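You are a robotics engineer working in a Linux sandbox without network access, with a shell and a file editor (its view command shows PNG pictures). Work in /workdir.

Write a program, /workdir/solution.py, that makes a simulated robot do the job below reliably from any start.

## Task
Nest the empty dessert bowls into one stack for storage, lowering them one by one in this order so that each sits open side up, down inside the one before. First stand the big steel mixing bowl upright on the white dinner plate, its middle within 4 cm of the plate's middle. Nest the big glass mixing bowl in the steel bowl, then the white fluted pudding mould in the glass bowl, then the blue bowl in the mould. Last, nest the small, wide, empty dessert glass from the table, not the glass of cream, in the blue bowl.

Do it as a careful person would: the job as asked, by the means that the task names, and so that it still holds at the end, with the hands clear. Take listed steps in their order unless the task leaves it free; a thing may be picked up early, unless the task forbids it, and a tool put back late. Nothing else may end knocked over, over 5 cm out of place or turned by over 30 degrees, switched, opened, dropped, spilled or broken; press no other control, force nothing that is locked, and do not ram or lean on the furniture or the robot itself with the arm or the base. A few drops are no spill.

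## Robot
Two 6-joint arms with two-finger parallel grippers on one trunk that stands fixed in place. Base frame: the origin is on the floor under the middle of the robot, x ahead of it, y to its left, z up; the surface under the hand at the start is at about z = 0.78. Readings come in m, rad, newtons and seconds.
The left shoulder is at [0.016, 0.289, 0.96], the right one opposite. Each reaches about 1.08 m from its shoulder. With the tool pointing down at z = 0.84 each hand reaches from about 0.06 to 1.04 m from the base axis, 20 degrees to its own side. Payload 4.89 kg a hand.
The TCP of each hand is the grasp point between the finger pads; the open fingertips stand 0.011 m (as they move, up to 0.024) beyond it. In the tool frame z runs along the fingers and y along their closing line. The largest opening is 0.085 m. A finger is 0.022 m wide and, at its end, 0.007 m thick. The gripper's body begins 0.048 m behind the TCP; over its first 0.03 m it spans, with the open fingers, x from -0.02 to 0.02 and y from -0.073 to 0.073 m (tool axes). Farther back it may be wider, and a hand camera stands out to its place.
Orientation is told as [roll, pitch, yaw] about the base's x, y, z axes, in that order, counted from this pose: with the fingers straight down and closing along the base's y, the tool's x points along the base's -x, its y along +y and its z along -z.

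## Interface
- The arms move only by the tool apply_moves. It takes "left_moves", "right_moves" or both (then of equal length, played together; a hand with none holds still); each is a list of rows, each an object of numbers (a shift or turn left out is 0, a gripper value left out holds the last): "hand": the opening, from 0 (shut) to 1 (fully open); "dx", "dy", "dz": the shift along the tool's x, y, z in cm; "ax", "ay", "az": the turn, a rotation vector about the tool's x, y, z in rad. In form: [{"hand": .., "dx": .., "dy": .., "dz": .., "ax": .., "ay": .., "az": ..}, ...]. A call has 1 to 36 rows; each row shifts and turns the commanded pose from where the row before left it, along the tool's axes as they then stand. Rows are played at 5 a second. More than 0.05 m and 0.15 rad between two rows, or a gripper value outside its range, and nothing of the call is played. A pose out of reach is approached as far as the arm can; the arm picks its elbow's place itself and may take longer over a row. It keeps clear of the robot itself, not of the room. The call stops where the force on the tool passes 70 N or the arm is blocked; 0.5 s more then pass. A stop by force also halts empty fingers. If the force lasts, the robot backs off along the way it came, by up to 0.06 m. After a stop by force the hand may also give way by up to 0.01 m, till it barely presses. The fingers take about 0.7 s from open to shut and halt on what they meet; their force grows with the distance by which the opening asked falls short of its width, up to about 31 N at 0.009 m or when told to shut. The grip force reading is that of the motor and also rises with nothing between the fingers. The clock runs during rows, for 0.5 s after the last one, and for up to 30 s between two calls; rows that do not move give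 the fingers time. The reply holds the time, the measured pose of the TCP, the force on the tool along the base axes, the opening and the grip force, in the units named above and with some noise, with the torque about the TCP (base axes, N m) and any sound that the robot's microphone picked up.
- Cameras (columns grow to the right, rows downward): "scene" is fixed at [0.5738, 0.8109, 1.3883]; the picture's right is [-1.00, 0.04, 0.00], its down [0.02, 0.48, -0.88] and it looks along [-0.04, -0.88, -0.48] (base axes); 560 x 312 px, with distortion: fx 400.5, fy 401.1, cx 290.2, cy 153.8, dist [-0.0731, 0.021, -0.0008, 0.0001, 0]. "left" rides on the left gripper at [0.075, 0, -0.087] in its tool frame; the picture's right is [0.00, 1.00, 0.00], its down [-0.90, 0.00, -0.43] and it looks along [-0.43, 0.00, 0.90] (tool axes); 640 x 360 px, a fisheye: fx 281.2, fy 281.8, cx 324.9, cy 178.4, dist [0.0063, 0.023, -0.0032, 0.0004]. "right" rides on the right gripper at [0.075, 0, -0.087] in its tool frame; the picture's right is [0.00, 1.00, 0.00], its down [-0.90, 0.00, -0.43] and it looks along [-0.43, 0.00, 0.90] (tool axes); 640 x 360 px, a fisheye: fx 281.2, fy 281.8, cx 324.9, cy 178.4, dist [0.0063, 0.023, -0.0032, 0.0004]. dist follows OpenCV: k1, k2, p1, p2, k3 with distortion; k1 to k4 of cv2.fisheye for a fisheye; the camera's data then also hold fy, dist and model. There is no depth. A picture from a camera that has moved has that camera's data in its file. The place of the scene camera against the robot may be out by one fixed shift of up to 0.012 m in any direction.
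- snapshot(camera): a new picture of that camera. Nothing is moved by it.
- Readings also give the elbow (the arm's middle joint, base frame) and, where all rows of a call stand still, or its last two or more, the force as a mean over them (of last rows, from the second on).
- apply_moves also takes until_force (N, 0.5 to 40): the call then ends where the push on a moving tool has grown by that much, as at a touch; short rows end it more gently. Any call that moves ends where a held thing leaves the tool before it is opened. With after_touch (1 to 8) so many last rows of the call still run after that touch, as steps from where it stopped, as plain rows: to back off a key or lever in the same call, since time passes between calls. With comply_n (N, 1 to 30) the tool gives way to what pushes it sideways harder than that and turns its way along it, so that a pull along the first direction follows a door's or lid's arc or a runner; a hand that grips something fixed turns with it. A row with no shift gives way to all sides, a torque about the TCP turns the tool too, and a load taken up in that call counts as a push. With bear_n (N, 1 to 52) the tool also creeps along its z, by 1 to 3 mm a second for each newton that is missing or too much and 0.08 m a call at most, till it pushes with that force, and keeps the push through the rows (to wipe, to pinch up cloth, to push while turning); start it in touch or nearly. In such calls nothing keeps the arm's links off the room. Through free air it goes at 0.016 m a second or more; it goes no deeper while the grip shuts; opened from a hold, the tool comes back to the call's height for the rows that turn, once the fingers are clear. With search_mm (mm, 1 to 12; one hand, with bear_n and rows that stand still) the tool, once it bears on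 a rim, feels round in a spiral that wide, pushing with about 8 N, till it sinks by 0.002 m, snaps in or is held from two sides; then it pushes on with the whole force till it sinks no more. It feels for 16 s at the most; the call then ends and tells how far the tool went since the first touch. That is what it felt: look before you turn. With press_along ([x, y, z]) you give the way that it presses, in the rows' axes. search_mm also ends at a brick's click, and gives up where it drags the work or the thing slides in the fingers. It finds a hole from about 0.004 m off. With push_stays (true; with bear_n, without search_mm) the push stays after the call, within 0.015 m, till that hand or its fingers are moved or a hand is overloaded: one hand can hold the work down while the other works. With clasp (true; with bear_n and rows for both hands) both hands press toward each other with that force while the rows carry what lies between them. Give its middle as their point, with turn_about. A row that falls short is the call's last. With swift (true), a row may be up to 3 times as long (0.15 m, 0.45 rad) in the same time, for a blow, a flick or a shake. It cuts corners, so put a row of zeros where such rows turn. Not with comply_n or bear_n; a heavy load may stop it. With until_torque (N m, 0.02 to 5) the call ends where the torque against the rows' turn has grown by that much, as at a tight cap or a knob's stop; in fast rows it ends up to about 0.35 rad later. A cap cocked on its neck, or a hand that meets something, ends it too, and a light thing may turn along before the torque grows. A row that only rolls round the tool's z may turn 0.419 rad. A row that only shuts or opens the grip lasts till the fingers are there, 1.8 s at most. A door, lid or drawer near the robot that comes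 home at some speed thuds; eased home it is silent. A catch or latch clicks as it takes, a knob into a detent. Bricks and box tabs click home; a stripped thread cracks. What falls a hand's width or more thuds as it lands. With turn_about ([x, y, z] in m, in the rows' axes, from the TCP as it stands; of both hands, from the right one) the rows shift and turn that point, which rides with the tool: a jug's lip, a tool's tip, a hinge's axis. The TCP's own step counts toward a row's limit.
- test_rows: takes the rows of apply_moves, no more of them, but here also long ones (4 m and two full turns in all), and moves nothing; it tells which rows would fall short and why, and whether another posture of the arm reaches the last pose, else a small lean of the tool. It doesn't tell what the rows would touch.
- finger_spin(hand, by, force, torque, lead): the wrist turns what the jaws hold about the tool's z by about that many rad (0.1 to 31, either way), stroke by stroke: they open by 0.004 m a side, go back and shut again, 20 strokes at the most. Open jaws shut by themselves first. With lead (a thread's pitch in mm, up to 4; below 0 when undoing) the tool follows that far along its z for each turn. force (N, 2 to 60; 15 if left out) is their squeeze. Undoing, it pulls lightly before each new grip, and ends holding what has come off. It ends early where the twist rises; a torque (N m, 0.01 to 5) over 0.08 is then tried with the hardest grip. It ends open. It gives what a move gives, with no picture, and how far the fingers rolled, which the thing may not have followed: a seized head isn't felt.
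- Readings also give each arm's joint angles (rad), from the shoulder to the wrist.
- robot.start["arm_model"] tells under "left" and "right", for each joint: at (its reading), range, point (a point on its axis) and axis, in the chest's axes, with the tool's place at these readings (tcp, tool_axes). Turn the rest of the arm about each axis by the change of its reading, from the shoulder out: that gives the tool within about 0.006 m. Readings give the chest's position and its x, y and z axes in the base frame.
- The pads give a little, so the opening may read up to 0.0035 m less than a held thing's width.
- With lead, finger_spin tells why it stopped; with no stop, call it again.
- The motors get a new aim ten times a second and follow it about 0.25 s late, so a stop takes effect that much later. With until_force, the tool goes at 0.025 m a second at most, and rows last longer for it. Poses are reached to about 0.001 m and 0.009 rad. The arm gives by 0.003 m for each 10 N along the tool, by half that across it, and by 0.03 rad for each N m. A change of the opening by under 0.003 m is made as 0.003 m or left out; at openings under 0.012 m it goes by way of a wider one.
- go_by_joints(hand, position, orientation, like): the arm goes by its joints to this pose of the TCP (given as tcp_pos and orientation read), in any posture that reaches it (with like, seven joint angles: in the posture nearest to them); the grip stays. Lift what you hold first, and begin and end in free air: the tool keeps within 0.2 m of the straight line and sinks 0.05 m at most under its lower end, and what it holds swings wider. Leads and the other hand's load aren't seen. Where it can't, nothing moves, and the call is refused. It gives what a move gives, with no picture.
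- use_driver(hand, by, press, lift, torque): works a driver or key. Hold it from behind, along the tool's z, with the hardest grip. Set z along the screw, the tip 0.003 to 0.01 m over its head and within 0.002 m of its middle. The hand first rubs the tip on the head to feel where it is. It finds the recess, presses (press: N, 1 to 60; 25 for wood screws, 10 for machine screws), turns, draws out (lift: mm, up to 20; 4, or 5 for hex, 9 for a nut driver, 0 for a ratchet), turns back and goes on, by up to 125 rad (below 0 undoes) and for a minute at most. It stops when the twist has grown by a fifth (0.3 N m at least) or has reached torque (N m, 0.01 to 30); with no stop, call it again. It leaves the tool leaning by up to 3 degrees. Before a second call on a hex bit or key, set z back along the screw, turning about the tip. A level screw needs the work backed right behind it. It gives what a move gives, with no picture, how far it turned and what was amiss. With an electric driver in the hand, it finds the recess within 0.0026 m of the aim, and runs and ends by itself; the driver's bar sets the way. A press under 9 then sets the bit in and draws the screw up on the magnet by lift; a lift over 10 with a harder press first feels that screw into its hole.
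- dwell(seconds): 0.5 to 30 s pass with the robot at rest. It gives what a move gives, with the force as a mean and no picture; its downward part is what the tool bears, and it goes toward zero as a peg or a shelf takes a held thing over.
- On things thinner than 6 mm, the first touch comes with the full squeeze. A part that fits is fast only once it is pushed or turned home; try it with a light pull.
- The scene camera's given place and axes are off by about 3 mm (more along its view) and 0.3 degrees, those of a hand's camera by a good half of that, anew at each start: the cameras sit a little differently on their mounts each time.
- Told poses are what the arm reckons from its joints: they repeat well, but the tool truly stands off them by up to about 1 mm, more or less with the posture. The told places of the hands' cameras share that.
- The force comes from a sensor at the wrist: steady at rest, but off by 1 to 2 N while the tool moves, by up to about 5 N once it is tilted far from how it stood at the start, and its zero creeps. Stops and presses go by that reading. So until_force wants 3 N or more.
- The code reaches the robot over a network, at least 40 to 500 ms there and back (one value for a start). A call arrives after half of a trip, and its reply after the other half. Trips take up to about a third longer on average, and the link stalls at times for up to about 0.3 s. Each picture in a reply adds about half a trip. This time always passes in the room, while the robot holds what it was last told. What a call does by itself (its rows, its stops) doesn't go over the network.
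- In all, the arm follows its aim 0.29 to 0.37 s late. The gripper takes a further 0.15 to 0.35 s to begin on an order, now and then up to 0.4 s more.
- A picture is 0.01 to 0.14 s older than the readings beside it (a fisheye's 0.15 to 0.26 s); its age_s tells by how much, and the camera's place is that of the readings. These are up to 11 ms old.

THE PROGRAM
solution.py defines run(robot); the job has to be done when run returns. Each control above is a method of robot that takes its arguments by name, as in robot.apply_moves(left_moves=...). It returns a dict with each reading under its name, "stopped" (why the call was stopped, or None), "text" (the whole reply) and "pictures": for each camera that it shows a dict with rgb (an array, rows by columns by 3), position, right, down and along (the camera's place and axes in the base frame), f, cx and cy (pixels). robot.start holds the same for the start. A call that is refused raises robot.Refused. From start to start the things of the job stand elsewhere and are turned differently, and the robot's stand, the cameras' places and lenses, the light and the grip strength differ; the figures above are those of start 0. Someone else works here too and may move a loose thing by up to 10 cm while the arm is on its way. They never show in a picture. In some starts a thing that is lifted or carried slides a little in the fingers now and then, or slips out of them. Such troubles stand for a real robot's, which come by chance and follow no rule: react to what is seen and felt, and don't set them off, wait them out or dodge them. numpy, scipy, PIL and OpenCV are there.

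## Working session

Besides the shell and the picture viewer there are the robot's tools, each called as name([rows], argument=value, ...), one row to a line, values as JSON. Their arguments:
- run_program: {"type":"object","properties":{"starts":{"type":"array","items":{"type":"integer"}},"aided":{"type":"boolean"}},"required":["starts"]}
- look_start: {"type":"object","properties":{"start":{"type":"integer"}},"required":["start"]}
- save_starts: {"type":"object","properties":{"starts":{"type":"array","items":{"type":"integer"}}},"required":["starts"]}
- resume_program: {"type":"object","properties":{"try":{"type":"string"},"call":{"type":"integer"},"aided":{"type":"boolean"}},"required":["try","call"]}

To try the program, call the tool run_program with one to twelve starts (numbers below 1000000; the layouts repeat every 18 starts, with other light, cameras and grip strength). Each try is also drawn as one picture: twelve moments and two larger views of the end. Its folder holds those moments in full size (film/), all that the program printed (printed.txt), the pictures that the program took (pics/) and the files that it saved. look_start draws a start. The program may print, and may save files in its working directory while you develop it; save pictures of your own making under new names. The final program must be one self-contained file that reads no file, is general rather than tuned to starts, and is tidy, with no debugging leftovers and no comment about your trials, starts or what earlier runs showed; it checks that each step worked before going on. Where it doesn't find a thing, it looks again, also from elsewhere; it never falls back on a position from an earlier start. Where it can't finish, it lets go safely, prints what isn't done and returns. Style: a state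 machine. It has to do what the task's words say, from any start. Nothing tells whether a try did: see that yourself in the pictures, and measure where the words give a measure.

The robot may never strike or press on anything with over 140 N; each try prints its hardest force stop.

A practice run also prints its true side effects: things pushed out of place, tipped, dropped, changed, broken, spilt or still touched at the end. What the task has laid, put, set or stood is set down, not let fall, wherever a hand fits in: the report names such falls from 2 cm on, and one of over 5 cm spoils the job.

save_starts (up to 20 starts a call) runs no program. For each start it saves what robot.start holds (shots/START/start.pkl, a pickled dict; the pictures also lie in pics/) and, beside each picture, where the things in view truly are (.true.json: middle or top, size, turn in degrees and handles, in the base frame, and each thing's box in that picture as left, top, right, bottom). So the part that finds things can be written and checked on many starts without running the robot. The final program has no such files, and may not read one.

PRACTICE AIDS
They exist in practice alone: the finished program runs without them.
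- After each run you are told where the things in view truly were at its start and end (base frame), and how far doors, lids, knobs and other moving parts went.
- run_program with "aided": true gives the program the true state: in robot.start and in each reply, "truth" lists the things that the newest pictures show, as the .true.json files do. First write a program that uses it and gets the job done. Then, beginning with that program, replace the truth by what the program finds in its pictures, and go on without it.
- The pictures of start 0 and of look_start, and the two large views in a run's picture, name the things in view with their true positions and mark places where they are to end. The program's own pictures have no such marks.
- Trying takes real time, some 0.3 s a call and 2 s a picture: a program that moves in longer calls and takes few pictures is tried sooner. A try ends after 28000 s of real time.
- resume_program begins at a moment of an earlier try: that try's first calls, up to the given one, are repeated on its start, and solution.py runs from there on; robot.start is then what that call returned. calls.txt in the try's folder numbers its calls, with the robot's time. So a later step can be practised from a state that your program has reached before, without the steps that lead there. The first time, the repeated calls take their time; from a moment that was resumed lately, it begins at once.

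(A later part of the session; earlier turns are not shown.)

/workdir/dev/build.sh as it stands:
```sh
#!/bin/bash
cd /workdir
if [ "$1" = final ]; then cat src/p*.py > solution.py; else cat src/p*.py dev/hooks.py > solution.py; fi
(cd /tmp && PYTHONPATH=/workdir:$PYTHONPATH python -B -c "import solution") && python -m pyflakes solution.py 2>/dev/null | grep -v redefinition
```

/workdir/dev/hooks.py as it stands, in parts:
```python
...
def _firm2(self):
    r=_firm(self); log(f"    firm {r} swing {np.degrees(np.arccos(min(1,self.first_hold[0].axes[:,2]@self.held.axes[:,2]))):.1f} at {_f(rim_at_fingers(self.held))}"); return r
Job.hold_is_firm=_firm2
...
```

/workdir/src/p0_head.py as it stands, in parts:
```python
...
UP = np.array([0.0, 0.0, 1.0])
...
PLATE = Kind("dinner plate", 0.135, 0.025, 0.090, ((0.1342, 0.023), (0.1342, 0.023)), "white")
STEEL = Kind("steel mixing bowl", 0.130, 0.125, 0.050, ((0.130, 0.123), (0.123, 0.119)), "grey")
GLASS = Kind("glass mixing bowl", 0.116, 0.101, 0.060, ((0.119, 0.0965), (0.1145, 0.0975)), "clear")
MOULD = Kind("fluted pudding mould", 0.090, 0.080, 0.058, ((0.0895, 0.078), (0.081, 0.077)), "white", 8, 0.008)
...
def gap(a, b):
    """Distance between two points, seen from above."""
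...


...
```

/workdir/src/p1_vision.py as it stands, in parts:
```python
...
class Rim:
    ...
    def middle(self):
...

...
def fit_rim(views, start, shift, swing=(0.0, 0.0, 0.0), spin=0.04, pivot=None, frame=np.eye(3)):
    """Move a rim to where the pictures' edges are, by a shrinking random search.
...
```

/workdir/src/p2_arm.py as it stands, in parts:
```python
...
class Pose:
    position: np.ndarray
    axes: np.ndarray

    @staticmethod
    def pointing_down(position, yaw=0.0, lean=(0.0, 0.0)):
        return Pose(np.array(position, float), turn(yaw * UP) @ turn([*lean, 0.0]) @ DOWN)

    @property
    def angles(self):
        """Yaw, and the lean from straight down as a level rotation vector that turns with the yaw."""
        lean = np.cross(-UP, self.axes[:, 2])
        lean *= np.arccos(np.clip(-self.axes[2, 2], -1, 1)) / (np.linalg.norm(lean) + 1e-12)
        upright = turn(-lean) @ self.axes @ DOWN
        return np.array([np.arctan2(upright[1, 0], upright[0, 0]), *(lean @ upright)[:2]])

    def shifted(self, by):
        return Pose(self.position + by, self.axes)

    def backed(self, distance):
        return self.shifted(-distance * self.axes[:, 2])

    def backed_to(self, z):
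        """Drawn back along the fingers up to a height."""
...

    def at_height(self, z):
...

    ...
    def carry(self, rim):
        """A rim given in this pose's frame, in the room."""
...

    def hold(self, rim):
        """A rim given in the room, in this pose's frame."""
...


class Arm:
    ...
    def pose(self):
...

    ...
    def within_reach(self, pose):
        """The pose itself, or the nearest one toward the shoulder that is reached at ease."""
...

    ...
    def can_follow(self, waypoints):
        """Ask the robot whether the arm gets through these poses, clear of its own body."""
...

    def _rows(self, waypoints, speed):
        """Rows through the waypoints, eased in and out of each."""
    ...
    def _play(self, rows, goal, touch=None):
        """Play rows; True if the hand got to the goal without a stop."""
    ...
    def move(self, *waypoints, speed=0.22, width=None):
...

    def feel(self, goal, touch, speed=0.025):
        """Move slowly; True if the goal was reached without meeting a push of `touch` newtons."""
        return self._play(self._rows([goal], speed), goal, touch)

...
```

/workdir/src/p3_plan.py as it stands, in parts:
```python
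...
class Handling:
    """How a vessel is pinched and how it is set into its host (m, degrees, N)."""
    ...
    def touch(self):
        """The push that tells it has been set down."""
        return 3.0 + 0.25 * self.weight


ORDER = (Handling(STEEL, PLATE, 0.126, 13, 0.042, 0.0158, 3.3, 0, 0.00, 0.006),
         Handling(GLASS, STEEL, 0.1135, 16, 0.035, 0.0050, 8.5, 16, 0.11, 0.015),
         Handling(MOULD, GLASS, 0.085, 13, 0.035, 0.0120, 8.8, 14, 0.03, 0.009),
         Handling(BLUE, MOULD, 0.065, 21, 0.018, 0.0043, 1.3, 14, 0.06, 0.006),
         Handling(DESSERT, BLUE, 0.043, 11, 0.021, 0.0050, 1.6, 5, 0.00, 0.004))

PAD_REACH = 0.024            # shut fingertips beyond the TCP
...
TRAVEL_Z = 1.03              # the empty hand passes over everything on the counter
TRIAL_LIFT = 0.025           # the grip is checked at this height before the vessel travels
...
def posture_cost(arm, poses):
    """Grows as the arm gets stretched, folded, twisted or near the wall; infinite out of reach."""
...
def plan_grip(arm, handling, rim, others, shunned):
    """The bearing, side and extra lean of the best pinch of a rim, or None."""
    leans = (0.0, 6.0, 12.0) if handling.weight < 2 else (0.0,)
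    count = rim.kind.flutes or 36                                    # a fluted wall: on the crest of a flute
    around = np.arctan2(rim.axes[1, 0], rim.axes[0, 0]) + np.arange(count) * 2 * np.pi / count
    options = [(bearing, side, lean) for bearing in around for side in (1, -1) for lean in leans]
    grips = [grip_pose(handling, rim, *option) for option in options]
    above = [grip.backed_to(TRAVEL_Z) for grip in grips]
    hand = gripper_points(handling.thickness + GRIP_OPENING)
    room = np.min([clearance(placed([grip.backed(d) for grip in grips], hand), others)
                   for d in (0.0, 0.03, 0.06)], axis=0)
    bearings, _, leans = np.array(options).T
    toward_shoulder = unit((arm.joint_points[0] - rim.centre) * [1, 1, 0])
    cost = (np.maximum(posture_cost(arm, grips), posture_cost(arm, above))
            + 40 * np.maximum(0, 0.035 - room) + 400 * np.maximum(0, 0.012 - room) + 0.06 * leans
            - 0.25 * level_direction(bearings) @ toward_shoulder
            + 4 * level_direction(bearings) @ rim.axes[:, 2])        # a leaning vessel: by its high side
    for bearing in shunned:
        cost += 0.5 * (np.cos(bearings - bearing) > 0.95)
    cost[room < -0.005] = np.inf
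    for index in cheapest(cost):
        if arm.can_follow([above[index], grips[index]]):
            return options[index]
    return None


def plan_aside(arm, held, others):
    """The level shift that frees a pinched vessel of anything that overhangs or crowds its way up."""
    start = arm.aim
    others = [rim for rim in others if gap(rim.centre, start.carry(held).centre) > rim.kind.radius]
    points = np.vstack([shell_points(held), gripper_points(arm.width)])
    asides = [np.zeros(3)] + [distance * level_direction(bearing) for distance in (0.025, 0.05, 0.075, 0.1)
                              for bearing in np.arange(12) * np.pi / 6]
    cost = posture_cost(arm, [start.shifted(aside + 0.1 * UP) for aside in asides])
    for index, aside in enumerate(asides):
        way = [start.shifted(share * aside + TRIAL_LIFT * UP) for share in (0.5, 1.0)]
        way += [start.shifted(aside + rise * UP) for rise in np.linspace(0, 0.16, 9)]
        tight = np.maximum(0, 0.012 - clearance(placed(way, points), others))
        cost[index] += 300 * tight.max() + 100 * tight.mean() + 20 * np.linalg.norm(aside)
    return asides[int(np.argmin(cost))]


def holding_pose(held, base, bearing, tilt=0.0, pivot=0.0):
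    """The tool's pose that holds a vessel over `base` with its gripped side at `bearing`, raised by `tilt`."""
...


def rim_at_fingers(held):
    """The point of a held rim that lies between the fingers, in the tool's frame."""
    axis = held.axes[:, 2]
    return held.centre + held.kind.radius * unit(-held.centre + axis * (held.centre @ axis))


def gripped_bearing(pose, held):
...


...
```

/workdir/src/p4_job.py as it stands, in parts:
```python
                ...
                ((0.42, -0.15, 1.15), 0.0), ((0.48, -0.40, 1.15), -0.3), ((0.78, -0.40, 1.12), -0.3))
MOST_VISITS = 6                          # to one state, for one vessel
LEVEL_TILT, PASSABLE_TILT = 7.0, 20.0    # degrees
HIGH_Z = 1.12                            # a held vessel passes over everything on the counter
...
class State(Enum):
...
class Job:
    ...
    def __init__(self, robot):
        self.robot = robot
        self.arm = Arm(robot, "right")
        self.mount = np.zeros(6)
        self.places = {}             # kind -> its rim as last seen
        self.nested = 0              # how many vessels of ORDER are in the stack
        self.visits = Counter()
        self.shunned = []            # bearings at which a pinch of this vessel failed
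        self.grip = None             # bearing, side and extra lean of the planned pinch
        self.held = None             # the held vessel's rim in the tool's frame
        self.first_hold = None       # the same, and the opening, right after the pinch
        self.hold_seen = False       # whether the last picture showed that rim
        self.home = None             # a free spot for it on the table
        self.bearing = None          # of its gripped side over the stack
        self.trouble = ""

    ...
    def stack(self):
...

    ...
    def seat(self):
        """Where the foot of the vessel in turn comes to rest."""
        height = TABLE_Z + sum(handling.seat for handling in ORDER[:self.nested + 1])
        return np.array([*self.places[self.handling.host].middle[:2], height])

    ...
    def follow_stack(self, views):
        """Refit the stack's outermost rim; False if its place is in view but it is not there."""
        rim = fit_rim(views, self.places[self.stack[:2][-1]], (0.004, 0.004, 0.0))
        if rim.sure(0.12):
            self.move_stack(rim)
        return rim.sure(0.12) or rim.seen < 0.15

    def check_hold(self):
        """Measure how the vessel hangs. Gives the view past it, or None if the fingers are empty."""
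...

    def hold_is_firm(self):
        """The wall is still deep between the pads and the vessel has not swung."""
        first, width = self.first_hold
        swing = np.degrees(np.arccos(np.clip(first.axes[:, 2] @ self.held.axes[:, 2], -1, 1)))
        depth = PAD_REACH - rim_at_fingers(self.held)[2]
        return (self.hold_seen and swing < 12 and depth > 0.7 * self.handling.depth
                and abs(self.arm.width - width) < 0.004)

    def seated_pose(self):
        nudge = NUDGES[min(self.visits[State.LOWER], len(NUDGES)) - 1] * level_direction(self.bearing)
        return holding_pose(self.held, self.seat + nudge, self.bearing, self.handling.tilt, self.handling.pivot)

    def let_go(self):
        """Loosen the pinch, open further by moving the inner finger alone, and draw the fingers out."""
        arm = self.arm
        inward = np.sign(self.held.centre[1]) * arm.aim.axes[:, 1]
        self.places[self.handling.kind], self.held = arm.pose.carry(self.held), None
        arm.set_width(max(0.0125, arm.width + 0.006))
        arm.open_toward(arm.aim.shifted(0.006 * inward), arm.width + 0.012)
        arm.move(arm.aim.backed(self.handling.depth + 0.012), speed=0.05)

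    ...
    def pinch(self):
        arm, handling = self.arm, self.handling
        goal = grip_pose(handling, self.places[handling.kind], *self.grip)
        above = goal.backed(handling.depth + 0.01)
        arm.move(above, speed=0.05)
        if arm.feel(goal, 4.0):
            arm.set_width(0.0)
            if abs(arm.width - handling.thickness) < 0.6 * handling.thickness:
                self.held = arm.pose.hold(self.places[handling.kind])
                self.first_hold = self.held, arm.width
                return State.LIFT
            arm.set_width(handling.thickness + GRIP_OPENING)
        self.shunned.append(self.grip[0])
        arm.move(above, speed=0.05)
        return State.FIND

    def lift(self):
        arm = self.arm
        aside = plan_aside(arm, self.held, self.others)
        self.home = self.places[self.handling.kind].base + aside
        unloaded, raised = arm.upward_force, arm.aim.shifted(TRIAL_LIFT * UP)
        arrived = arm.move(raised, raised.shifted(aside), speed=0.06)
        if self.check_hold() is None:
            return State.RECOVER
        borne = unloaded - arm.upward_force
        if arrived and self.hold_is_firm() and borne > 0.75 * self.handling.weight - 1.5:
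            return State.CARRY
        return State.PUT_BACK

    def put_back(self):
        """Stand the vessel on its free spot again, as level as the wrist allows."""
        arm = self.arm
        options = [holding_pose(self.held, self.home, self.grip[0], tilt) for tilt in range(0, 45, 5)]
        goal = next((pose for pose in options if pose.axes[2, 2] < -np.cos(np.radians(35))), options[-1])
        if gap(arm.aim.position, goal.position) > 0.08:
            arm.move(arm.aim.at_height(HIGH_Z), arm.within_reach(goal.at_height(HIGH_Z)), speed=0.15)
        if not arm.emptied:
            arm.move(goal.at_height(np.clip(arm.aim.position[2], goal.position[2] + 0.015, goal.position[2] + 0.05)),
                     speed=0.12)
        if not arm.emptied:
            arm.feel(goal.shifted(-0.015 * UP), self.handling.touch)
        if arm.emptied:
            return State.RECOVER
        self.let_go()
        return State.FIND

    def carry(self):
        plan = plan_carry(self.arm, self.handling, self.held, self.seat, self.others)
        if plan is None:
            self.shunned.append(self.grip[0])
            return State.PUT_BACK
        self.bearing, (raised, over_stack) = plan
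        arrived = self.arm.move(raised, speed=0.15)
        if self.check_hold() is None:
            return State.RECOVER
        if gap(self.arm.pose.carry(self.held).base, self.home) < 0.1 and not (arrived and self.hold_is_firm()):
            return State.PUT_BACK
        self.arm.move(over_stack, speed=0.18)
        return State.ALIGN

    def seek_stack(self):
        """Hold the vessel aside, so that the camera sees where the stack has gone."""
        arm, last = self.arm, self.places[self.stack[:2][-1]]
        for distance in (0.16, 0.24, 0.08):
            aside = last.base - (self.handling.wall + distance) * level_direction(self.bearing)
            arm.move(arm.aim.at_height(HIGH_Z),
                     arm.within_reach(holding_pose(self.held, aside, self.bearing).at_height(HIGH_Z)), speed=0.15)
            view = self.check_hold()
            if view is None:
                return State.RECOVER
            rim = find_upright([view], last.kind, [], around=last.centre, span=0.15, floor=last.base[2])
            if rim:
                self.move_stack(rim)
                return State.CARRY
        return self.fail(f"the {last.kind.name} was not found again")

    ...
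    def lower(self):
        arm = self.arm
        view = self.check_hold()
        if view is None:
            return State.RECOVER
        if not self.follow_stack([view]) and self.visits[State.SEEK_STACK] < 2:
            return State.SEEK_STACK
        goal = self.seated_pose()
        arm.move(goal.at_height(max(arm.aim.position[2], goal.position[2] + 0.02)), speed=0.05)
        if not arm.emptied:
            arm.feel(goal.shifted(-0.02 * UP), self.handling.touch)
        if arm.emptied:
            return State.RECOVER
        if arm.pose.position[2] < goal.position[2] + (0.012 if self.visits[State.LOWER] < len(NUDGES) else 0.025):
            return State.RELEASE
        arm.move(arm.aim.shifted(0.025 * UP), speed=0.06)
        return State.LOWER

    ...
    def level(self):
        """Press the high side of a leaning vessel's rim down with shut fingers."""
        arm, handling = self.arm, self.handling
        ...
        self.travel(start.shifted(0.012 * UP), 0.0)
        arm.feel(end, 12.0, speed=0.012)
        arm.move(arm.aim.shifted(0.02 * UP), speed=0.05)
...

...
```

```bash
cd /workdir && sed -i 's/((0.119, 0.0965), (0.1145, 0.0975))/((0.1165, 0.094), (0.115, 0.099))/' src/p0_head.py && python dev/dig.py runs/01[23]_* | grep -v "^steel\|^blue\|^desse" | cut -c1-330
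```

```text
## runs/012_start12 Done: all five vessels are nested on the plate.
glass: F b140 Li aside w5.6 C(b145 z1049) Lo T929 I(t17/17)(t15/17) LEVEL I(t6/3)(t4/3 e[4, 7, 2])
flute: F<#22 desse e[-1, 6, 0] t0.0/0 s0.19> b69 Li aside w11.6 C(b70 z1017) Lo T907 F@92[2.5, 6.3, -1.4] I(t11/6 e[2, 2, 7])(t6/6)
  end: steel(-1,-2,849 t0) glass(-1,-1,851 t3) flute(-1,0,850 t6) blue (-2,-1,845 t6) desse(-2,-3,850 t6)
## runs/012_start5 Done: all five vessels are nested on the plate.
glass: F b140 Li w5.3 C(b138 z1049) Lo T930 F@57[-2.4, 0.5, 5.5] I(t18/17)(t10/17 e[1, 1, -4]) LEVEL I(t7/5)(t6/5)
flute: F b44 Li w11.5 C(b46 z1016) Lo T905 I(t8/6)(t6/6)
  end: steel(-4,2,849 t0) glass(-4,3,851 t3) flute(-3,4,850 t6) blue (-5,3,845 t6) desse(-4,1,850 t6)
## runs/012_start6 Done: all five vessels are nested on the plate.
glass: F b140<#13 glass sup0.71 seen0.67> Li w6.5 C(b142 z1048)[True sw4.2 z-6.7] Lo<#17 glass e[3, 1, -5] t15.1/15 s0.95> T921 I(t15/19 e[4, 0, -7])(t10/19 e[0, 1, -5]) LEVEL I(t4/2)(t2/2)
flute: F b108 Li aside w11.8 C(b109 z1018) Lo T910 F@92[-2.1, 5.7, 1.6] I(t6/5)(t6/5)
  end: steel(-9,6,849 t0) glass(-9,7,851 t3) flute(-9,8,850 t5) blue (-9,6,845 t5) desse(-8,2,850 t5)
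## runs/012_start7 Done: all five vessels are nested on the plate.
glass: F b170<#13 glass sup0.70 seen0.66> Li w4.9 C(b149 z1048) Lo T929 F@57[-1.1, 0.1, 5.8] I(t18/18)(t10/18 e[1, 1, -5]) LEVEL I(t6/3 e[2, 3, 6])(t4/3 e[7, 1, 4])
flute: F b51 Li aside w11.8 C(b53 z1017) Lo T908 I(t9/5 e[4, -1, 8])(t6/5)
  end: steel(1,-1,849 t0) glass(0,0,851 t3) flute(0,1,850 t5) blue (0,-1,845 t5) desse(1,-4,850 t5)
## runs/013_start1 Done: all five vessels are nested on the plate.
glass: F b140 Li aside w4.7<#16 glass e[2, 0, -6] t0.8/0 s0.95> C(b142 z1042) Lo T924 I(t14/15 e[4, -3, -5])(t14/15) LEVEL I(t6/2 e[1, 2, 3])(t3/2)
flute: F b58 Li aside w11.7 C(b58 z1021) Lo T909 I(t10/5 e[0, 1, 6])(t5/5)
  end: steel(-9,4,849 t0) glass(-9,5,851 t2) flute(-10,6,850 t5) blue (-10,4,845 t5) desse(-9,0,850 t5)
## runs/013_start10 Done: all five vessels are nested on the plate.
glass: F b140 Li w4.9<#14 glass e[3, 0, -6] t1.1/1 s0.93> C(b144 z1051) Lo<#17 glass e[4, 0, -8] t14.1/15 s0.93> T927 I(t18/18 e[5, 4, -4])(t10/18 e[0, 1, -6]) LEVEL I(t5/4 e[6, 5, 0])(t4/4)
flute: F<#22 desse e[0, 7, 0] t0.0/0 s0.34> b19 Li w11.6 C(b31 z1019) Lo T915 Lo T910 Lo T914 Lo T912 F@104[6.4, 4.1, 2.0] I(t9/4 e[3, -1, 7])(t3/4)
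  end: steel(-10,-1,849 t0) glass(-10,0,851 t4) flute(-9,-1,850 t4) blue (-11,-2,845 t4) desse(-12,-3,850 t4)
## runs/013_start11 Done: all five vessels are nested on the plate.
glass: F b140 Li w6.0<#14 glass e[3, 0, -5] t1.1/1 s0.94> C(b140 z1050) Lo T930 I(t17/18)(t10/18 e[0, 3, -5]) LEVEL I(t6/3)(t3/3 e[-3, 5, 2])
flute: F b17 Li w11.6 C(b36 z1019) Lo T908 F@92[5.9, 4.2, 0.9] I(t8/6 e[2, 0, 7])(t6/6)
  end: steel(-5,1,849 t0) glass(-6,2,851 t3) flute(-5,3,850 t6) blue (-6,3,845 t6) desse(-5,1,850 t6)
## runs/013_start13 Done: all five vessels are nested on the plate.
glass: F b140 Li aside w4.0 C(b142 z1048) Lo<#17 glass e[5, -1, -6] t14.8/15 s0.95> T928 I(t11/13 e[5, 9, -13])(t8/13 e[-2, 2, -2]) LEVEL !TOUCH@65 I(t4/8)(t4/8)
flute: F b55 Li aside w11.2 C(b56 z1018) Lo T913 Lo T913 Lo T912 Lo T913 I(t10/7 e[3, 2, 11])(t6/7)
  end: steel(-4,-5,849 t0) glass(-7,-2,852 t8) flute(-7,-2,851 t7) blue (-6,-7,847 t5) desse(-2,-12,852 t5)
## runs/013_start14 Done: all five vessels are nested on the plate.
glass: F b200<#13 glass sup0.66 seen0.68> Li w5.6 C(b208 z1048) Lo T929 F@57[-1.1, -1.0, 6.5] I(t18/17)(t8/17 e[1, 0, -5]) LEVEL I(t7/4 e[-8, 5, 4])(t5/4 e[5, 6, 3])
flute: F<#22 desse e[-7, 8, 0] t0.0/0 s0.18> b22 Li w11.5 C(b332 z1019) Lo T912 I(t8/3 e[2, 3, 7])(t3/3)
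  end: steel(0,0,849 t0) glass(0,-1,851 t3) flute(1,-1,850 t3) blue (0,-2,845 t3) desse(0,-6,850 t3)
## runs/013_start15 Done: all five vessels are nested on the plate.
glass: F b140<#13 glass e[46, 15, 0] t0.0/0 s0.45><#13 glass sup0.45 seen0.64> F b140 Li aside w3.8<#16 glass e[7, -1, -4] t0.5/1 s0.94> C(b141 z1039)<#17 glass e[7, -2, -7] t0.6/1 s0.95><#18 glass e[6, -3, -7] t0.8/0 s0.94> Lo<#19 glass e[4, -3, -9] t15.3/16 s0.93> T928 I(t16/16 e[4, -4, -6])(t10/16 e[1, 0, -5]) LEVEL !TOUCH@71
flute: F b179 Li w11.2 C(b207 z1019) Lo T916 Lo T916 I(t10/9 e[-1, -5, 8])(t8/9) LEVEL I(t4/3)(t3/3)
  end: steel(-4,3,849 t0) glass(-4,4,851 t4) flute(-5,4,850 t4) blue (-5,2,845 t4) desse(-3,-3,850 t4)
## runs/013_start16 Done: all five vessels are nested on the plate.
glass: F b170 Li w4.2 C(b149 z1049) Lo<#17 glass e[4, 0, -5] t15.3/16 s0.94> T928 I(t14/14)(t8/14 e[-2, 2, -2]) LEVEL !TOUCH@65 I(t5/7)(t5/7)
flute: F<#22 desse e[-2, 7, 0] t0.0/0 s0.21> b119 Li w11.8 C(b120 z1018) Lo T903 I(t10/10)(t10/10) LEVEL F@100[-0.4, 1.5, 5.4] I(t4/3)(t4/3)
  end: steel(-6,2,849 t0) glass(-6,3,851 t3) flute(-6,3,850 t4) blue (-6,1,845 t4) desse(-5,-1,850 t4)
## runs/013_start17 Done: all five vessels are nested on the plate.
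glass: F b140 Li aside w4.7<#14 glass e[4, 0, -5] t0.8/1 s0.94> C(b140 z1050)<#15 glass e[3, -1, -5] t1.2/1 s0.94><#16 glass e[5, -2, -7] t1.4/2 s0.94> Lo T927 I(t16/16)(t9/16 e[0, 2, -5]) LEVEL I(t7/4)(t4/4)
flute: F b81 Li aside w11.3 C(b84 z1019) Lo T904 I(t7/7)(t6/7)
  end: steel(-7,4,849 t0) glass(-6,6,851 t3) flute(-6,7,850 t7) blue (-6,5,845 t7) desse(-10,3,850 t7)
## runs/013_start2 Done: all five vessels are nested on the plate.
glass: F b140 Li aside w4.0 C(b142 z1050) Lo<#17 glass e[2, 6, -2] t14.7/15 s0.95> T931 I(t11/14 e[7, 0, -5])(t8/14 e[2, 2, -4]) LEVEL I(t4/5 e[6, 2, -3])(t3/5)
flute: F b54 Li aside w11.6 C(b56 z1013) Lo T902 I(t6/6)(t6/6)
  end: steel(-5,-5,849 t0) glass(-4,-3,851 t3) flute(-4,-2,850 t6) blue (-4,-4,845 t6) desse(-5,-6,850 t6)
## runs/013_start3 Done: all five vessels are nested on the plate.
glass: F b140<#13 glass sup0.73 seen0.67> Li w5.7 C(b142 z1050) Lo<#17 glass e[1, -1, -6] t14.8/16 s0.94> T929 I(t18/18)(t10/18 e[-1, 2, -6]) LEVEL I(t7/3 e[-1, 3, 5])(t4/3 e[1, 7, 3])
flute: F<#22 desse e[-3, 9, 0] t0.0/0 s0.25> b127 Li w11.7 C(b126 z1018) Lo T906 I(t9/5 e[-2, 3, 8])(t5/5)
  end: steel(-3,3,849 t0) glass(-4,3,851 t3) flute(-4,4,850 t5) blue (-6,3,845 t5) desse(-5,2,850 t5)
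## runs/013_start4 Not done: the step FIND did not succeed in 6 tries. Not in the stack: glass mixing bowl, fluted pudding mould, blue bowl, dessert glass.
glass: F b140 Li w9.2<#14 glass e[6 -1 -4] t9.5/9 s0.94>[False sw9.9 z-6.1] PUT_BACK T893 F b140 Li w6.0[False sw5.5 z3.3] PUT_BACK T884 F b140<#19 glass sup0.74 seen0.69> Li w10.4[False sw9.8 z-6.2] PUT_BACK T883 F@82[-5.4 1.5 -1.3] F b140 Li w9.2[False sw9.6 z-6.4] PUT_BACK T874 F b140 Li w9.5[False sw9.7 z-6.5] PUT_BACK T888 
  end: steel(-1,-3,849 t0) glass(346,-272,838 t9) flute(10,-255,820 t0) blue (497,-70,811 t0) desse(150,140,811 t0)
## runs/013_start9 Not done: the step FIND did not succeed in 6 tries. Not in the stack: glass mixing bowl, fluted pudding mould, blue bowl, dessert glass.
glass: F b170<#15 glass sup0.61 seen0.66> F b170<#17 glass sup0.61 seen0.66> F b170<#19 glass sup0.64 seen0.66> F b170<#21 glass sup0.64 seen0.66> F b170<#23 glass sup0.67 seen0.66> Li w9.2<#24 glass e[3 1 -5] t8.7/9 s0.94>[False sw9.3 z-3.4] PUT_BACK T876 F b170<#26 glass sup0.65 seen0.66> Li w9.2[False sw9.4 z-3.2] PUT_BACK T8
  end: steel(1,-1,849 t0) glass(268,-209,838 t9) flute(33,-325,820 t0) blue (485,-64,811 t0) desse(150,140,811 t0)
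```

```bash
cd /workdir && python - <<'EOF'
import re
p=open('src/p3_plan.py').read()
p=p.replace('''        return 3.0 + 0.25 * self.weight

''','''        return 3.0 + 0.25 * self.weight

    @property
    def carry_tilt(self):
        """A heavy vessel travels gripped side up: held level, it would pry the jaws open."""
        return self.tilt if self.weight > 5 else 0.0

''')
p=p.replace("Handling(GLASS, STEEL, 0.1135, 16, 0.035, 0.0050, 8.5, 16, 0.11, 0.015)","Handling(GLASS, STEEL, 0.1135, 20, 0.045, 0.0065, 8.5, 22, 0.11, 0.015)")
p=p.replace('''    above = [grip.backed_to(TRAVEL_Z) for grip in grips]
    hand''','''    above = [grip.backed_to(TRAVEL_Z) for grip in grips]
    lifted = [standing_pose(grip.hold(rim), rim.base + TRIAL_LIFT * UP, bearing, handling.carry_tilt)
              for grip, (bearing, _, _) in zip(grips, options)]
    hand''')
p=p.replace("cost = (np.maximum(posture_cost(arm, grips), posture_cost(arm, above))","cost = (np.max([posture_cost(arm, poses) for poses in (above, grips, lifted)], axis=0)")
p=p.replace("arm.can_follow([above[index], grips[index]])","arm.can_follow([above[index], grips[index], lifted[index]])")
p=p.replace('''def plan_aside(arm, held, others):
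    """The level shift that frees a pinched vessel of anything that overhangs or crowds its way up."""
    start = arm.aim
''','''def plan_aside(arm, start, held, others):
    """The level shift that frees a pinched vessel of anything that overhangs or crowds its way up."""
''')
p=p.replace('''def rim_at_fingers(held):''','''def standing_pose(held, base, bearing, tilt):
    """The tool's pose that rocks a vessel by `tilt` on the spot, the edge of its foot at the height of `base`."""
    angle, pivot = np.radians(tilt), 0.8 * held.kind.height
    rise = held.kind.foot * np.sin(angle) - pivot * (1 - np.cos(angle))
    return holding_pose(held, base + rise * UP, bearing, tilt, pivot)


def rim_at_fingers(held):''')
open('src/p3_plan.py','w').write(p)

a=open('src/p2_arm.py').read()
a=a.replace('''    def feel(self, goal, touch, speed=0.025):
        """Move slowly; True if the goal was reached without meeting a push of `touch` newtons."""
        return self._play(self._rows([goal], speed), goal, touch)''','''    def feel(self, *waypoints, touch, speed=0.025):
        """Move slowly; True if the last pose was reached without meeting a push of `touch` newtons."""
        return self._play(self._rows(waypoints, speed), waypoints[-1], touch)''')
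open('src/p2_arm.py','w').write(a)

j=open('src/p4_job.py').read()
j=j.replace("arm.feel(goal, 4.0)","arm.feel(goal, touch=4.0)").replace("arm.feel(goal.shifted(-0.02 * UP), self.handling.touch)","arm.feel(goal.shifted(-0.02 * UP), touch=self.handling.touch)").replace("arm.feel(end, 12.0, speed=0.012)","arm.feel(end, touch=15.0, speed=0.012)")
j=j.replace("MOST_VISITS = 6 ","MOST_VISITS = 8 ")
j=j.replace('''        self.first_hold = None       # the same, and the opening, right after the pinch
''','''        self.first_hold = None       # the same right after the pinch
''')
j=j.replace('''    @property
    def others(self):''','''    @property
    def outermost(self):
        """The rim by which the stack is followed: the plate's, then the steel bowl's."""
        return self.places[STEEL if self.nested else PLATE]

    @property
    def others(self):''')
j=j.replace("np.array([*self.places[self.handling.host].middle[:2], height])","np.array([*self.outermost.middle[:2], height])")
j=j.replace("fit_rim(views, self.places[self.stack[:2][-1]], ","fit_rim(views, self.outermost, ").replace("self.arm, self.places[self.stack[:2][-1]]","self.arm, self.outermost")
old=j[j.index("    def hold_is_firm"):j.index("    def seated_pose")]
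j=j.replace(old,'''    def hold_is_firm(self):
        """The wall is still deep between the pads and the vessel has not swung; less will do after two regrips."""
        most_swing, least_depth = (12, 0.7) if self.visits[State.PUT_BACK] < 2 else (25, 0.5)
        swing = np.degrees(np.arccos(np.clip(self.first_hold.axes[:, 2] @ self.held.axes[:, 2], -1, 1)))
        depth = (PAD_REACH - rim_at_fingers(self.held)[2]) / self.handling.depth
        return self.hold_seen and swing < most_swing and depth > least_depth

''')
j=j.replace('''                self.held = arm.pose.hold(self.places[handling.kind])
                self.first_hold = self.held, arm.width
''','''                self.first_hold = self.held = arm.pose.hold(self.places[handling.kind])
''')
old=j[j.index("    def lift(self)"):j.index("    def carry(self)")]
j=j.replace(old,'''    def lift(self):
        arm, handling = self.arm, self.handling
        base, bearing = self.places[handling.kind].base, gripped_bearing(arm.pose, self.held)
        rocked = [standing_pose(self.held, base, bearing, share * handling.carry_tilt) for share in (0.5, 1.0)]
        aside = plan_aside(arm, rocked[-1], self.held, self.others)
        self.home = base + aside
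        unloaded, raised = arm.upward_force, rocked[-1].shifted(TRIAL_LIFT * UP)
        arrived = arm.move(*rocked, raised, raised.shifted(aside), speed=0.07)
        if self.check_hold() is None:
            return State.RECOVER
        borne = unloaded - arm.upward_force
        if arrived and self.hold_is_firm() and borne > 0.75 * handling.weight - 1.5:
            return State.CARRY
        return State.PUT_BACK

    def put_back(self):
        """Set the vessel on its free spot again and rock it upright, as far as the wrist allows."""
        arm, handling = self.arm, self.handling
        leaning = self.wrist_tilts(self.home, handling.carry_tilt)[0]
        goal = standing_pose(self.held, self.home, self.grip[0], leaning)
        if gap(arm.aim.position, goal.position) > 0.08:
            arm.move(arm.aim.at_height(HIGH_Z), arm.within_reach(goal.at_height(HIGH_Z)), speed=0.15)
        if not arm.emptied:
            arm.move(goal.at_height(np.clip(arm.aim.position[2], goal.position[2] + 0.015, goal.position[2] + 0.05)),
                     speed=0.12)
        if not arm.emptied:
            arm.feel(goal.shifted(-0.015 * UP), touch=2.0)
        if self.check_hold() is None:
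            return State.RECOVER
        self.let_go()
        return State.FIND

''')
open('src/p4_job.py','w').write(j)
EOF
```

```text
(no output)
```

```bash
cd /workdir && python - <<'EOF'
j=open('src/p4_job.py').read()
old=j[j.index("    def put_back(self)"):j.index("    def carry(self)")]
j=j.replace(old,'''    def put_back(self):
        """Set the vessel down on its free spot and rock it upright there."""
        arm, handling = self.arm, self.handling
        goal = self.home_pose(handling.carry_tilt)
        if gap(arm.aim.position, goal.position) > 0.08:
            arm.move(arm.aim.at_height(HIGH_Z), arm.within_reach(goal.at_height(HIGH_Z)), speed=0.15)
        if not arm.emptied:
            arm.move(goal.at_height(np.clip(arm.aim.position[2], goal.position[2] + 0.015, goal.position[2] + 0.05)),
                     speed=0.12)
        if not arm.emptied:
            arm.feel(goal.shifted(-0.015 * UP), touch=handling.touch)
        if self.check_hold() is None:
            return State.RECOVER
        if handling.carry_tilt:
            arm.feel(self.home_pose(handling.carry_tilt / 2), self.home_pose(0.0), touch=handling.touch + 3)
        self.let_go()
        return State.FIND

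''')
j=j.replace('''    def let_go(self):''','''    def home_pose(self, tilt):
        """Stands the held vessel on its free spot, rocked by `tilt`, or by more if the hand would lean too far."""
        poses = [standing_pose(self.held, self.home, self.grip[0], tilt + more) for more in range(0, 45, 5)]
        return next((pose for pose in poses if pose.axes[2, 2] < -np.cos(np.radians(35))), poses[-1])

    def let_go(self):''')
open('src/p4_job.py','w').write(j)
h=open('dev/hooks.py').read()
h=h.replace("self.first_hold[0].axes","self.first_hold.axes")
open('dev/hooks.py','w').write(h)
EOF
dev/build.sh
```

```text
(no output)
```

run_program(starts=[4,9,13,15], aided=true)

```text
start 4: the program ran to its end; ended at 316 s after 163 calls; force stops 0; side effects: none; picture: runs/015_start4/film.png
truly, at the start (base frame, m): steel mixing bowl middle [0.5, 0.19, 0.842], turned -90.0 degrees; dinner plate middle [0.52, -0.12, 0.792], turned -90.0 degrees; glass mixing bowl middle [0.894, -0.41, 0.83], turned 6.0 degrees; steel bowl top [0.5, 0.19, 0.784], turned -90.0 degrees; fluted pudding mould middle [0.53, -0.375, 0.82], turned -3.0 degrees; glass bowl top [0.894, -0.41, 0.786], turned 6.0 degrees; blue bowl middle [1.017, -0.19, 0.811], turned 2.0 degrees; mould top [0.53, -0.375, 0.785], turned -3.0 degrees; dessert glass middle [0.67, 0.02, 0.811], turned -90.0 degrees; blue bowl top [1.017, -0.19, 0.784], turned 2.0 degrees; blender speed dial middle [0.757, 0.059, 0.857], turned to 0.0 degrees (shut 0.0, open 135.0); drinking glass middle [0.758, -0.141, 0.826], turned -90.0 degrees
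truly, at the end (base frame, m): steel mixing bowl middle [0.515, -0.119, 0.849], turned -68.0 degrees; dinner plate middle [0.52, -0.12, 0.792], turned -90.0 degrees; glass mixing bowl middle [0.516, -0.12, 0.851], turned 6.0 degrees; steel bowl top [0.515, -0.119, 0.79], turned -68.0 degrees; fluted pudding mould middle [0.517, -0.12, 0.85], turned -31.0 degrees; glass bowl top [0.518, -0.123, 0.806], turned 6.0 degrees; blue bowl middle [0.514, -0.12, 0.845], turned 0.0 degrees; mould top [0.52, -0.123, 0.815], turned -31.0 degrees; dessert glass middle [0.513, -0.121, 0.85], turned -101.0 degrees; blue bowl top [0.517, -0.122, 0.819], turned 0.0 degrees; drinking glass middle [0.758, -0.141, 0.826], turned -90.0 degrees
truly, parts that move: blender speed dial turns from 0 (shut) to 135 (open) degrees: 0 at the start, 0 to 0 on the way, 0 at the end; pulse button slides from 0 (shut) to 3 (open) mm: -0 at the start, -0 to -0 on the way, -0 at the end; jug safety pin slides from 0 (shut) to 5 (open) mm: -0 at the start, -0 to -0 on the way, -0 at the end
Done: all five vessels are nested on the plate.

start 9: the program ran to its end; ended at 387 s after 202 calls; force stops 0; side effects: none; picture: runs/015_start9/film.png
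truly, at the start (base frame, m): steel mixing bowl middle [0.454, 0.239, 0.842], turned -16.0 degrees; dinner plate middle [0.47, -0.12, 0.792], turned -90.0 degrees; glass mixing bowl middle [0.748, -0.329, 0.83], turned -90.0 degrees; steel bowl top [0.454, 0.239, 0.784], turned -16.0 degrees; fluted pudding mould middle [0.503, -0.445, 0.82], turned -6.0 degrees; glass bowl top [0.748, -0.329, 0.786], turned -90.0 degrees; blue bowl middle [0.955, -0.184, 0.811], turned 6.0 degrees; mould top [0.503, -0.445, 0.785], turned -6.0 degrees; dessert glass middle [0.62, 0.02, 0.811], turned -90.0 degrees; blue bowl top [0.955, -0.184, 0.784], turned 6.0 degrees; blender speed dial middle [0.707, 0.059, 0.857], turned to 0.0 degrees (shut 0.0, open 135.0); pulse button middle [0.713, 0.054, 0.818], slid to -0.0 (shut 0.0, open 0.003); teaspoon middle [0.692, 0.274, 0.834], turned -75.0 degrees; small black cup middle [0.698, 0.245, 0.808], turned -90.0 degrees; blender base middle [0.795, 0.059, 0.857], turned -90.0 degrees; drinking glass middle [0.708, -0.141, 0.826], turned -90.0 degrees
truly, at the end (base frame, m): steel mixing bowl middle [0.462, -0.12, 0.849], turned 21.0 degrees; dinner plate middle [0.47, -0.12, 0.792], turned -90.0 degrees; glass mixing bowl middle [0.46, -0.121, 0.851], turned -112.0 degrees; steel bowl top [0.462, -0.12, 0.79], turned 21.0 degrees; fluted pudding mould middle [0.46, -0.12, 0.85], turned -6.0 degrees; glass bowl top [0.457, -0.123, 0.807], turned -112.0 degrees; blue bowl middle [0.462, -0.121, 0.846], turned 41.0 degrees; mould top [0.459, -0.121, 0.815], turned -6.0 degrees; dessert glass middle [0.462, -0.12, 0.85], turned -93.0 degrees; blue bowl top [0.461, -0.121, 0.819], turned 41.0 degrees; drinking glass middle [0.708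, -0.141, 0.826], turned -90.0 degrees
truly, parts that move: blender speed dial turns from 0 (shut) to 135 (open) degrees: 0 at the start, 0 to 0 on the way, 0 at the end; pulse button slides from 0 (shut) to 3 (open) mm: -0 at the start, -0 to -0 on the way, -0 at the end; jug safety pin slides from 0 (shut) to 5 (open) mm: -0 at the start, -0 to -0 on the way, -0 at the end
Done: all five vessels are nested on the plate.

start 13: the program ran to its end; ended at 304 s after 169 calls; force stops 0; side effects: none; picture: runs/015_start13/film.png
truly, at the start (base frame, m): steel mixing bowl middle [0.5, 0.14, 0.842], turned -90.0 degrees; dinner plate middle [0.52, -0.17, 0.792], turned -90.0 degrees; glass mixing bowl middle [0.838, -0.476, 0.83], turned 112.0 degrees; steel bowl top [0.5, 0.14, 0.784], turned -90.0 degrees; fluted pudding mould middle [0.525, -0.51, 0.82], turned -125.0 degrees; glass bowl top [0.838, -0.476, 0.786], turned 112.0 degrees; blue bowl middle [0.908, -0.223, 0.811], turned -90.0 degrees; mould top [0.525, -0.51, 0.785], turned -125.0 degrees; dessert glass middle [0.697, 0.043, 0.811], turned -4.0 degrees; blender speed dial middle [0.757, 0.009, 0.857], turned to 0.0 degrees (shut 0.0, open 135.0)
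truly, at the end (base frame, m): steel mixing bowl middle [0.516, -0.166, 0.849], turned -70.0 degrees; dinner plate middle [0.52, -0.17, 0.792], turned -90.0 degrees; glass mixing bowl middle [0.515, -0.166, 0.851], turned 110.0 degrees; steel bowl top [0.516, -0.166, 0.79], turned -70.0 degrees; fluted pudding mould middle [0.515, -0.165, 0.85], turned -122.0 degrees; glass bowl top [0.514, -0.163, 0.806], turned 110.0 degrees; blue bowl middle [0.516, -0.166, 0.845], turned -68.0 degrees; mould top [0.513, -0.161, 0.815], turned -122.0 degrees; dessert glass middle [0.521, -0.173, 0.849], turned -11.0 degrees; blue bowl top [0.514, -0.164, 0.819], turned -68.0 degrees; drinking glass middle [0.758, -0.191, 0.826], turned -90.0 degrees
truly, parts that move: blender speed dial turns from 0 (shut) to 135 (open) degrees: 0 at the start, 0 to 0 on the way, 0 at the end; pulse button slides from 0 (shut) to 3 (open) mm: -0 at the start, -0 to -0 on the way, -0 at the end; jug safety pin slides from 0 (shut) to 5 (open) mm: -0 at the start, -0 to -0 on the way, -0 at the end
Done: all five vessels are nested on the plate.

start 15: the program ran to its end; ended at 302 s after 166 calls; force stops 0; side effects: none; picture: runs/015_start15/film.png
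truly, at the start (base frame, m): steel mixing bowl middle [0.5, 0.14, 0.842], turned -90.0 degrees; dinner plate middle [0.52, -0.17, 0.792], turned -90.0 degrees; glass mixing bowl middle [0.864, -0.428, 0.83], turned -87.0 degrees; steel bowl top [0.5, 0.14, 0.784], turned -90.0 degrees; fluted pudding mould middle [0.565, -0.433, 0.82], turned 89.0 degrees; glass bowl top [0.864, -0.428, 0.786], turned -87.0 degrees; blue bowl middle [1.033, -0.219, 0.811], turned 88.0 degrees; mould top [0.565, -0.433, 0.785], turned 89.0 degrees; dessert glass middle [0.67, -0.03, 0.811], turned -90.0 degrees; blender speed dial middle [0.757, 0.009, 0.857], turned to 0.0 degrees (shut 0.0, open 135.0); pulse button middle [0.763, 0.004, 0.818], slid to -0.0 (shut 0.0, open 0.003); teaspoon middle [0.742, 0.224, 0.834], turned -75.0 degrees; small black cup middle [0.748, 0.195, 0.808], turned -90.0 degrees
truly, at the end (base frame, m): steel mixing bowl middle [0.519, -0.172, 0.849], turned -68.0 degrees; dinner plate middle [0.52, -0.17, 0.792], turned -90.0 degrees; glass mixing bowl middle [0.518, -0.171, 0.851], turned -82.0 degrees; steel bowl top [0.519, -0.172, 0.79], turned -68.0 degrees; fluted pudding mould middle [0.518, -0.172, 0.85], turned 116.0 degrees; glass bowl top [0.517, -0.169, 0.806], turned -82.0 degrees; blue bowl middle [0.519, -0.172, 0.845], turned 134.0 degrees; mould top [0.515, -0.171, 0.815], turned 116.0 degrees; dessert glass middle [0.521, -0.175, 0.85], turned -85.0 degrees; blue bowl top [0.518, -0.172, 0.819], turned 134.0 degrees; drinking glass middle [0.758, -0.19, 0.826], turned -90.0 degrees
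truly, parts that move: blender speed dial turns from 0 (shut) to 135 (open) degrees: 0 at the start, 0 to 0 on the way, 0 at the end; pulse button slides from 0 (shut) to 3 (open) mm: -0 at the start, -0 to -0 on the way, -0 at the end; jug safety pin slides from 0 (shut) to 5 (open) mm: -0 at the start, -0 to -0 on the way, -0 at the end
Done: all five vessels are nested on the plate.
```

```bash
cd /workdir && python dev/dig.py runs/015_* | cut -c1-600
```

```text
## runs/015_start13 Done: all five vessels are nested on the plate.
steel: F b250 Li w16.0 C(b271 z941) Lo T895 I(t1/0)(t1/0)
glass: F b120 Li aside w4.4 C(b119 z1075) Lo T928 I(t12/12 e[-1, 1, 6])(t10/12) LEVEL I(t6/3 e[-2, 2, 8])(t3/3)
flute: F<#22 desse e[6, 8, 0] t0.0/0 s0.61><#22 desse e[8, 12, 0] t0.0/0 s0.74> b99 Li aside w11.6 C(b100 z1048) Lo T906 F@92[-1.1, 5.4, -0.5] I(t6/6)(t6/6)
blue : F b230 Li w4.4 C(b241 z1016) Lo T909 I(t4/6 e[-2, -1, 7])(t7/6)
desse: F b190 Li aside w4.0[False sw3.4 z9.6] PUT_BACK T852 F b200 Li w5.2 C(b210 z1020) Lo T897 I(t5/6 e[-1 1 5])(t5/6)
  end: steel(-4,4,849 t0) glass(-5,4,851 t4) flute(-5,5,850 t6) blue (-4,4,845 t6) desse(1,-3,849 t6)
## runs/015_start15 Done: all five vessels are nested on the plate.
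steel: F b250 Li w16.0 C(b270 z954) Lo T901 I(t0/0)(t0/0)
glass: F b140 Li aside w4.8 C(b142 z1075) Lo T929 F@56[0.0, 0.1, 5.6] F@57[0.3, 1.4, 6.0] I(t14/10 e[-4, 0, 6])(t7/10) LEVEL I(t8/3 e[-7, -2, 7])(t3/3)
flute: F b180 Li aside w11.5 C(b208 z1047) Lo T906 F@92[-6.6, -3.5, 2.1] I(t6/5)(t4/5)
blue : F b230<#31 blue  e[25, 78, 0] t0.0/0 s0.06><#31 blue  sup0.06 seen0.79> F b200 Li w3.5 C(b240 z1018) Lo T913 Lo T917 Lo T903 I(t6/4 e[-1, -4, 6])(t4/4)
desse: F b100 Li w4.8 C(b101 z1008) Lo T893 I(t3/4)(t1/4)
  end: steel(-1,-2,849 t0) glass(-2,-1,851 t4) flute(-2,-2,850 t4) blue (-1,-2,845 t4) desse(1,-5,850 t4)
## runs/015_start4 Done: all five vessels are nested on the plate.
steel: F b250 Li w16.0 C(b271 z952) Lo T900 I(t0/0)(t0/0)
glass: F b140 Li w6.8 C(b139 z1086) Lo T929 I(t13/13)(t9/13) LEVEL I(t3/3)(t3/3)
flute: F<#22 desse e[-1, 8, 0] t0.0/0 s0.30> b357 Li w11.6 C(b328 z1052) Lo T911 F@92[5.5, -3.5, 0.3] I(t7/8 e[0, 3, 6])(t7/8)
blue : F b230 Li w3.6 C(b230 z1021) Lo T905 I(t6/7)(t7/7)
desse: F b100 Li !@134:row 9 (right hand): the held thing left the tool; the commanded pose is now w0.0 RECOVER F b90 Li w5.6 C(b91 z1011) Lo T898 I(t6/7)(t6/7)
  end: steel(-5,1,849 t0) glass(-4,0,851 t5) flute(-3,0,850 t7) blue (-6,0,845 t7) desse(-7,-1,850 t7)
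## runs/015_start9 Done: all five vessels are nested on the plate.
steel: F b250 Li w13.6 C(b286 z953) Lo T895 I(t0/0)(t0/0)
glass: F b170 Li w6.4 C(b150 z1098)[False sw2.9 z-6.7] PUT_BACK T927 F b170 Li w5.6 C(b150 z1084) Lo T926 I(t17/18)(t15/18) LEVEL I(t4/5)(t3/5 e[-6, -1, 2])
flute: F b40 Li w11.6 C(b39 z1050) Lo T914 Lo T914 Lo T915 Lo T915 I(t9/2 e[6, 2, 16])<#37 flute sup0.72 seen1.00>(t3/2)
blue : F b230 Li w4.4[False sw2.6 z13.4] PUT_BACK T854 F b230 Li w4.4 C(b270 z1021) Lo T904 I(t5/2)(t2/2)
desse: F b100 Li w4.4 C(b101 z1011) Lo T897 I(t1/2)(t3/2)
  end: steel(-8,0,849 t0) glass(-10,-1,851 t4) flute(-10,0,850 t2) blue (-8,-1,846 t2) desse(-8,0,850 t2)
```

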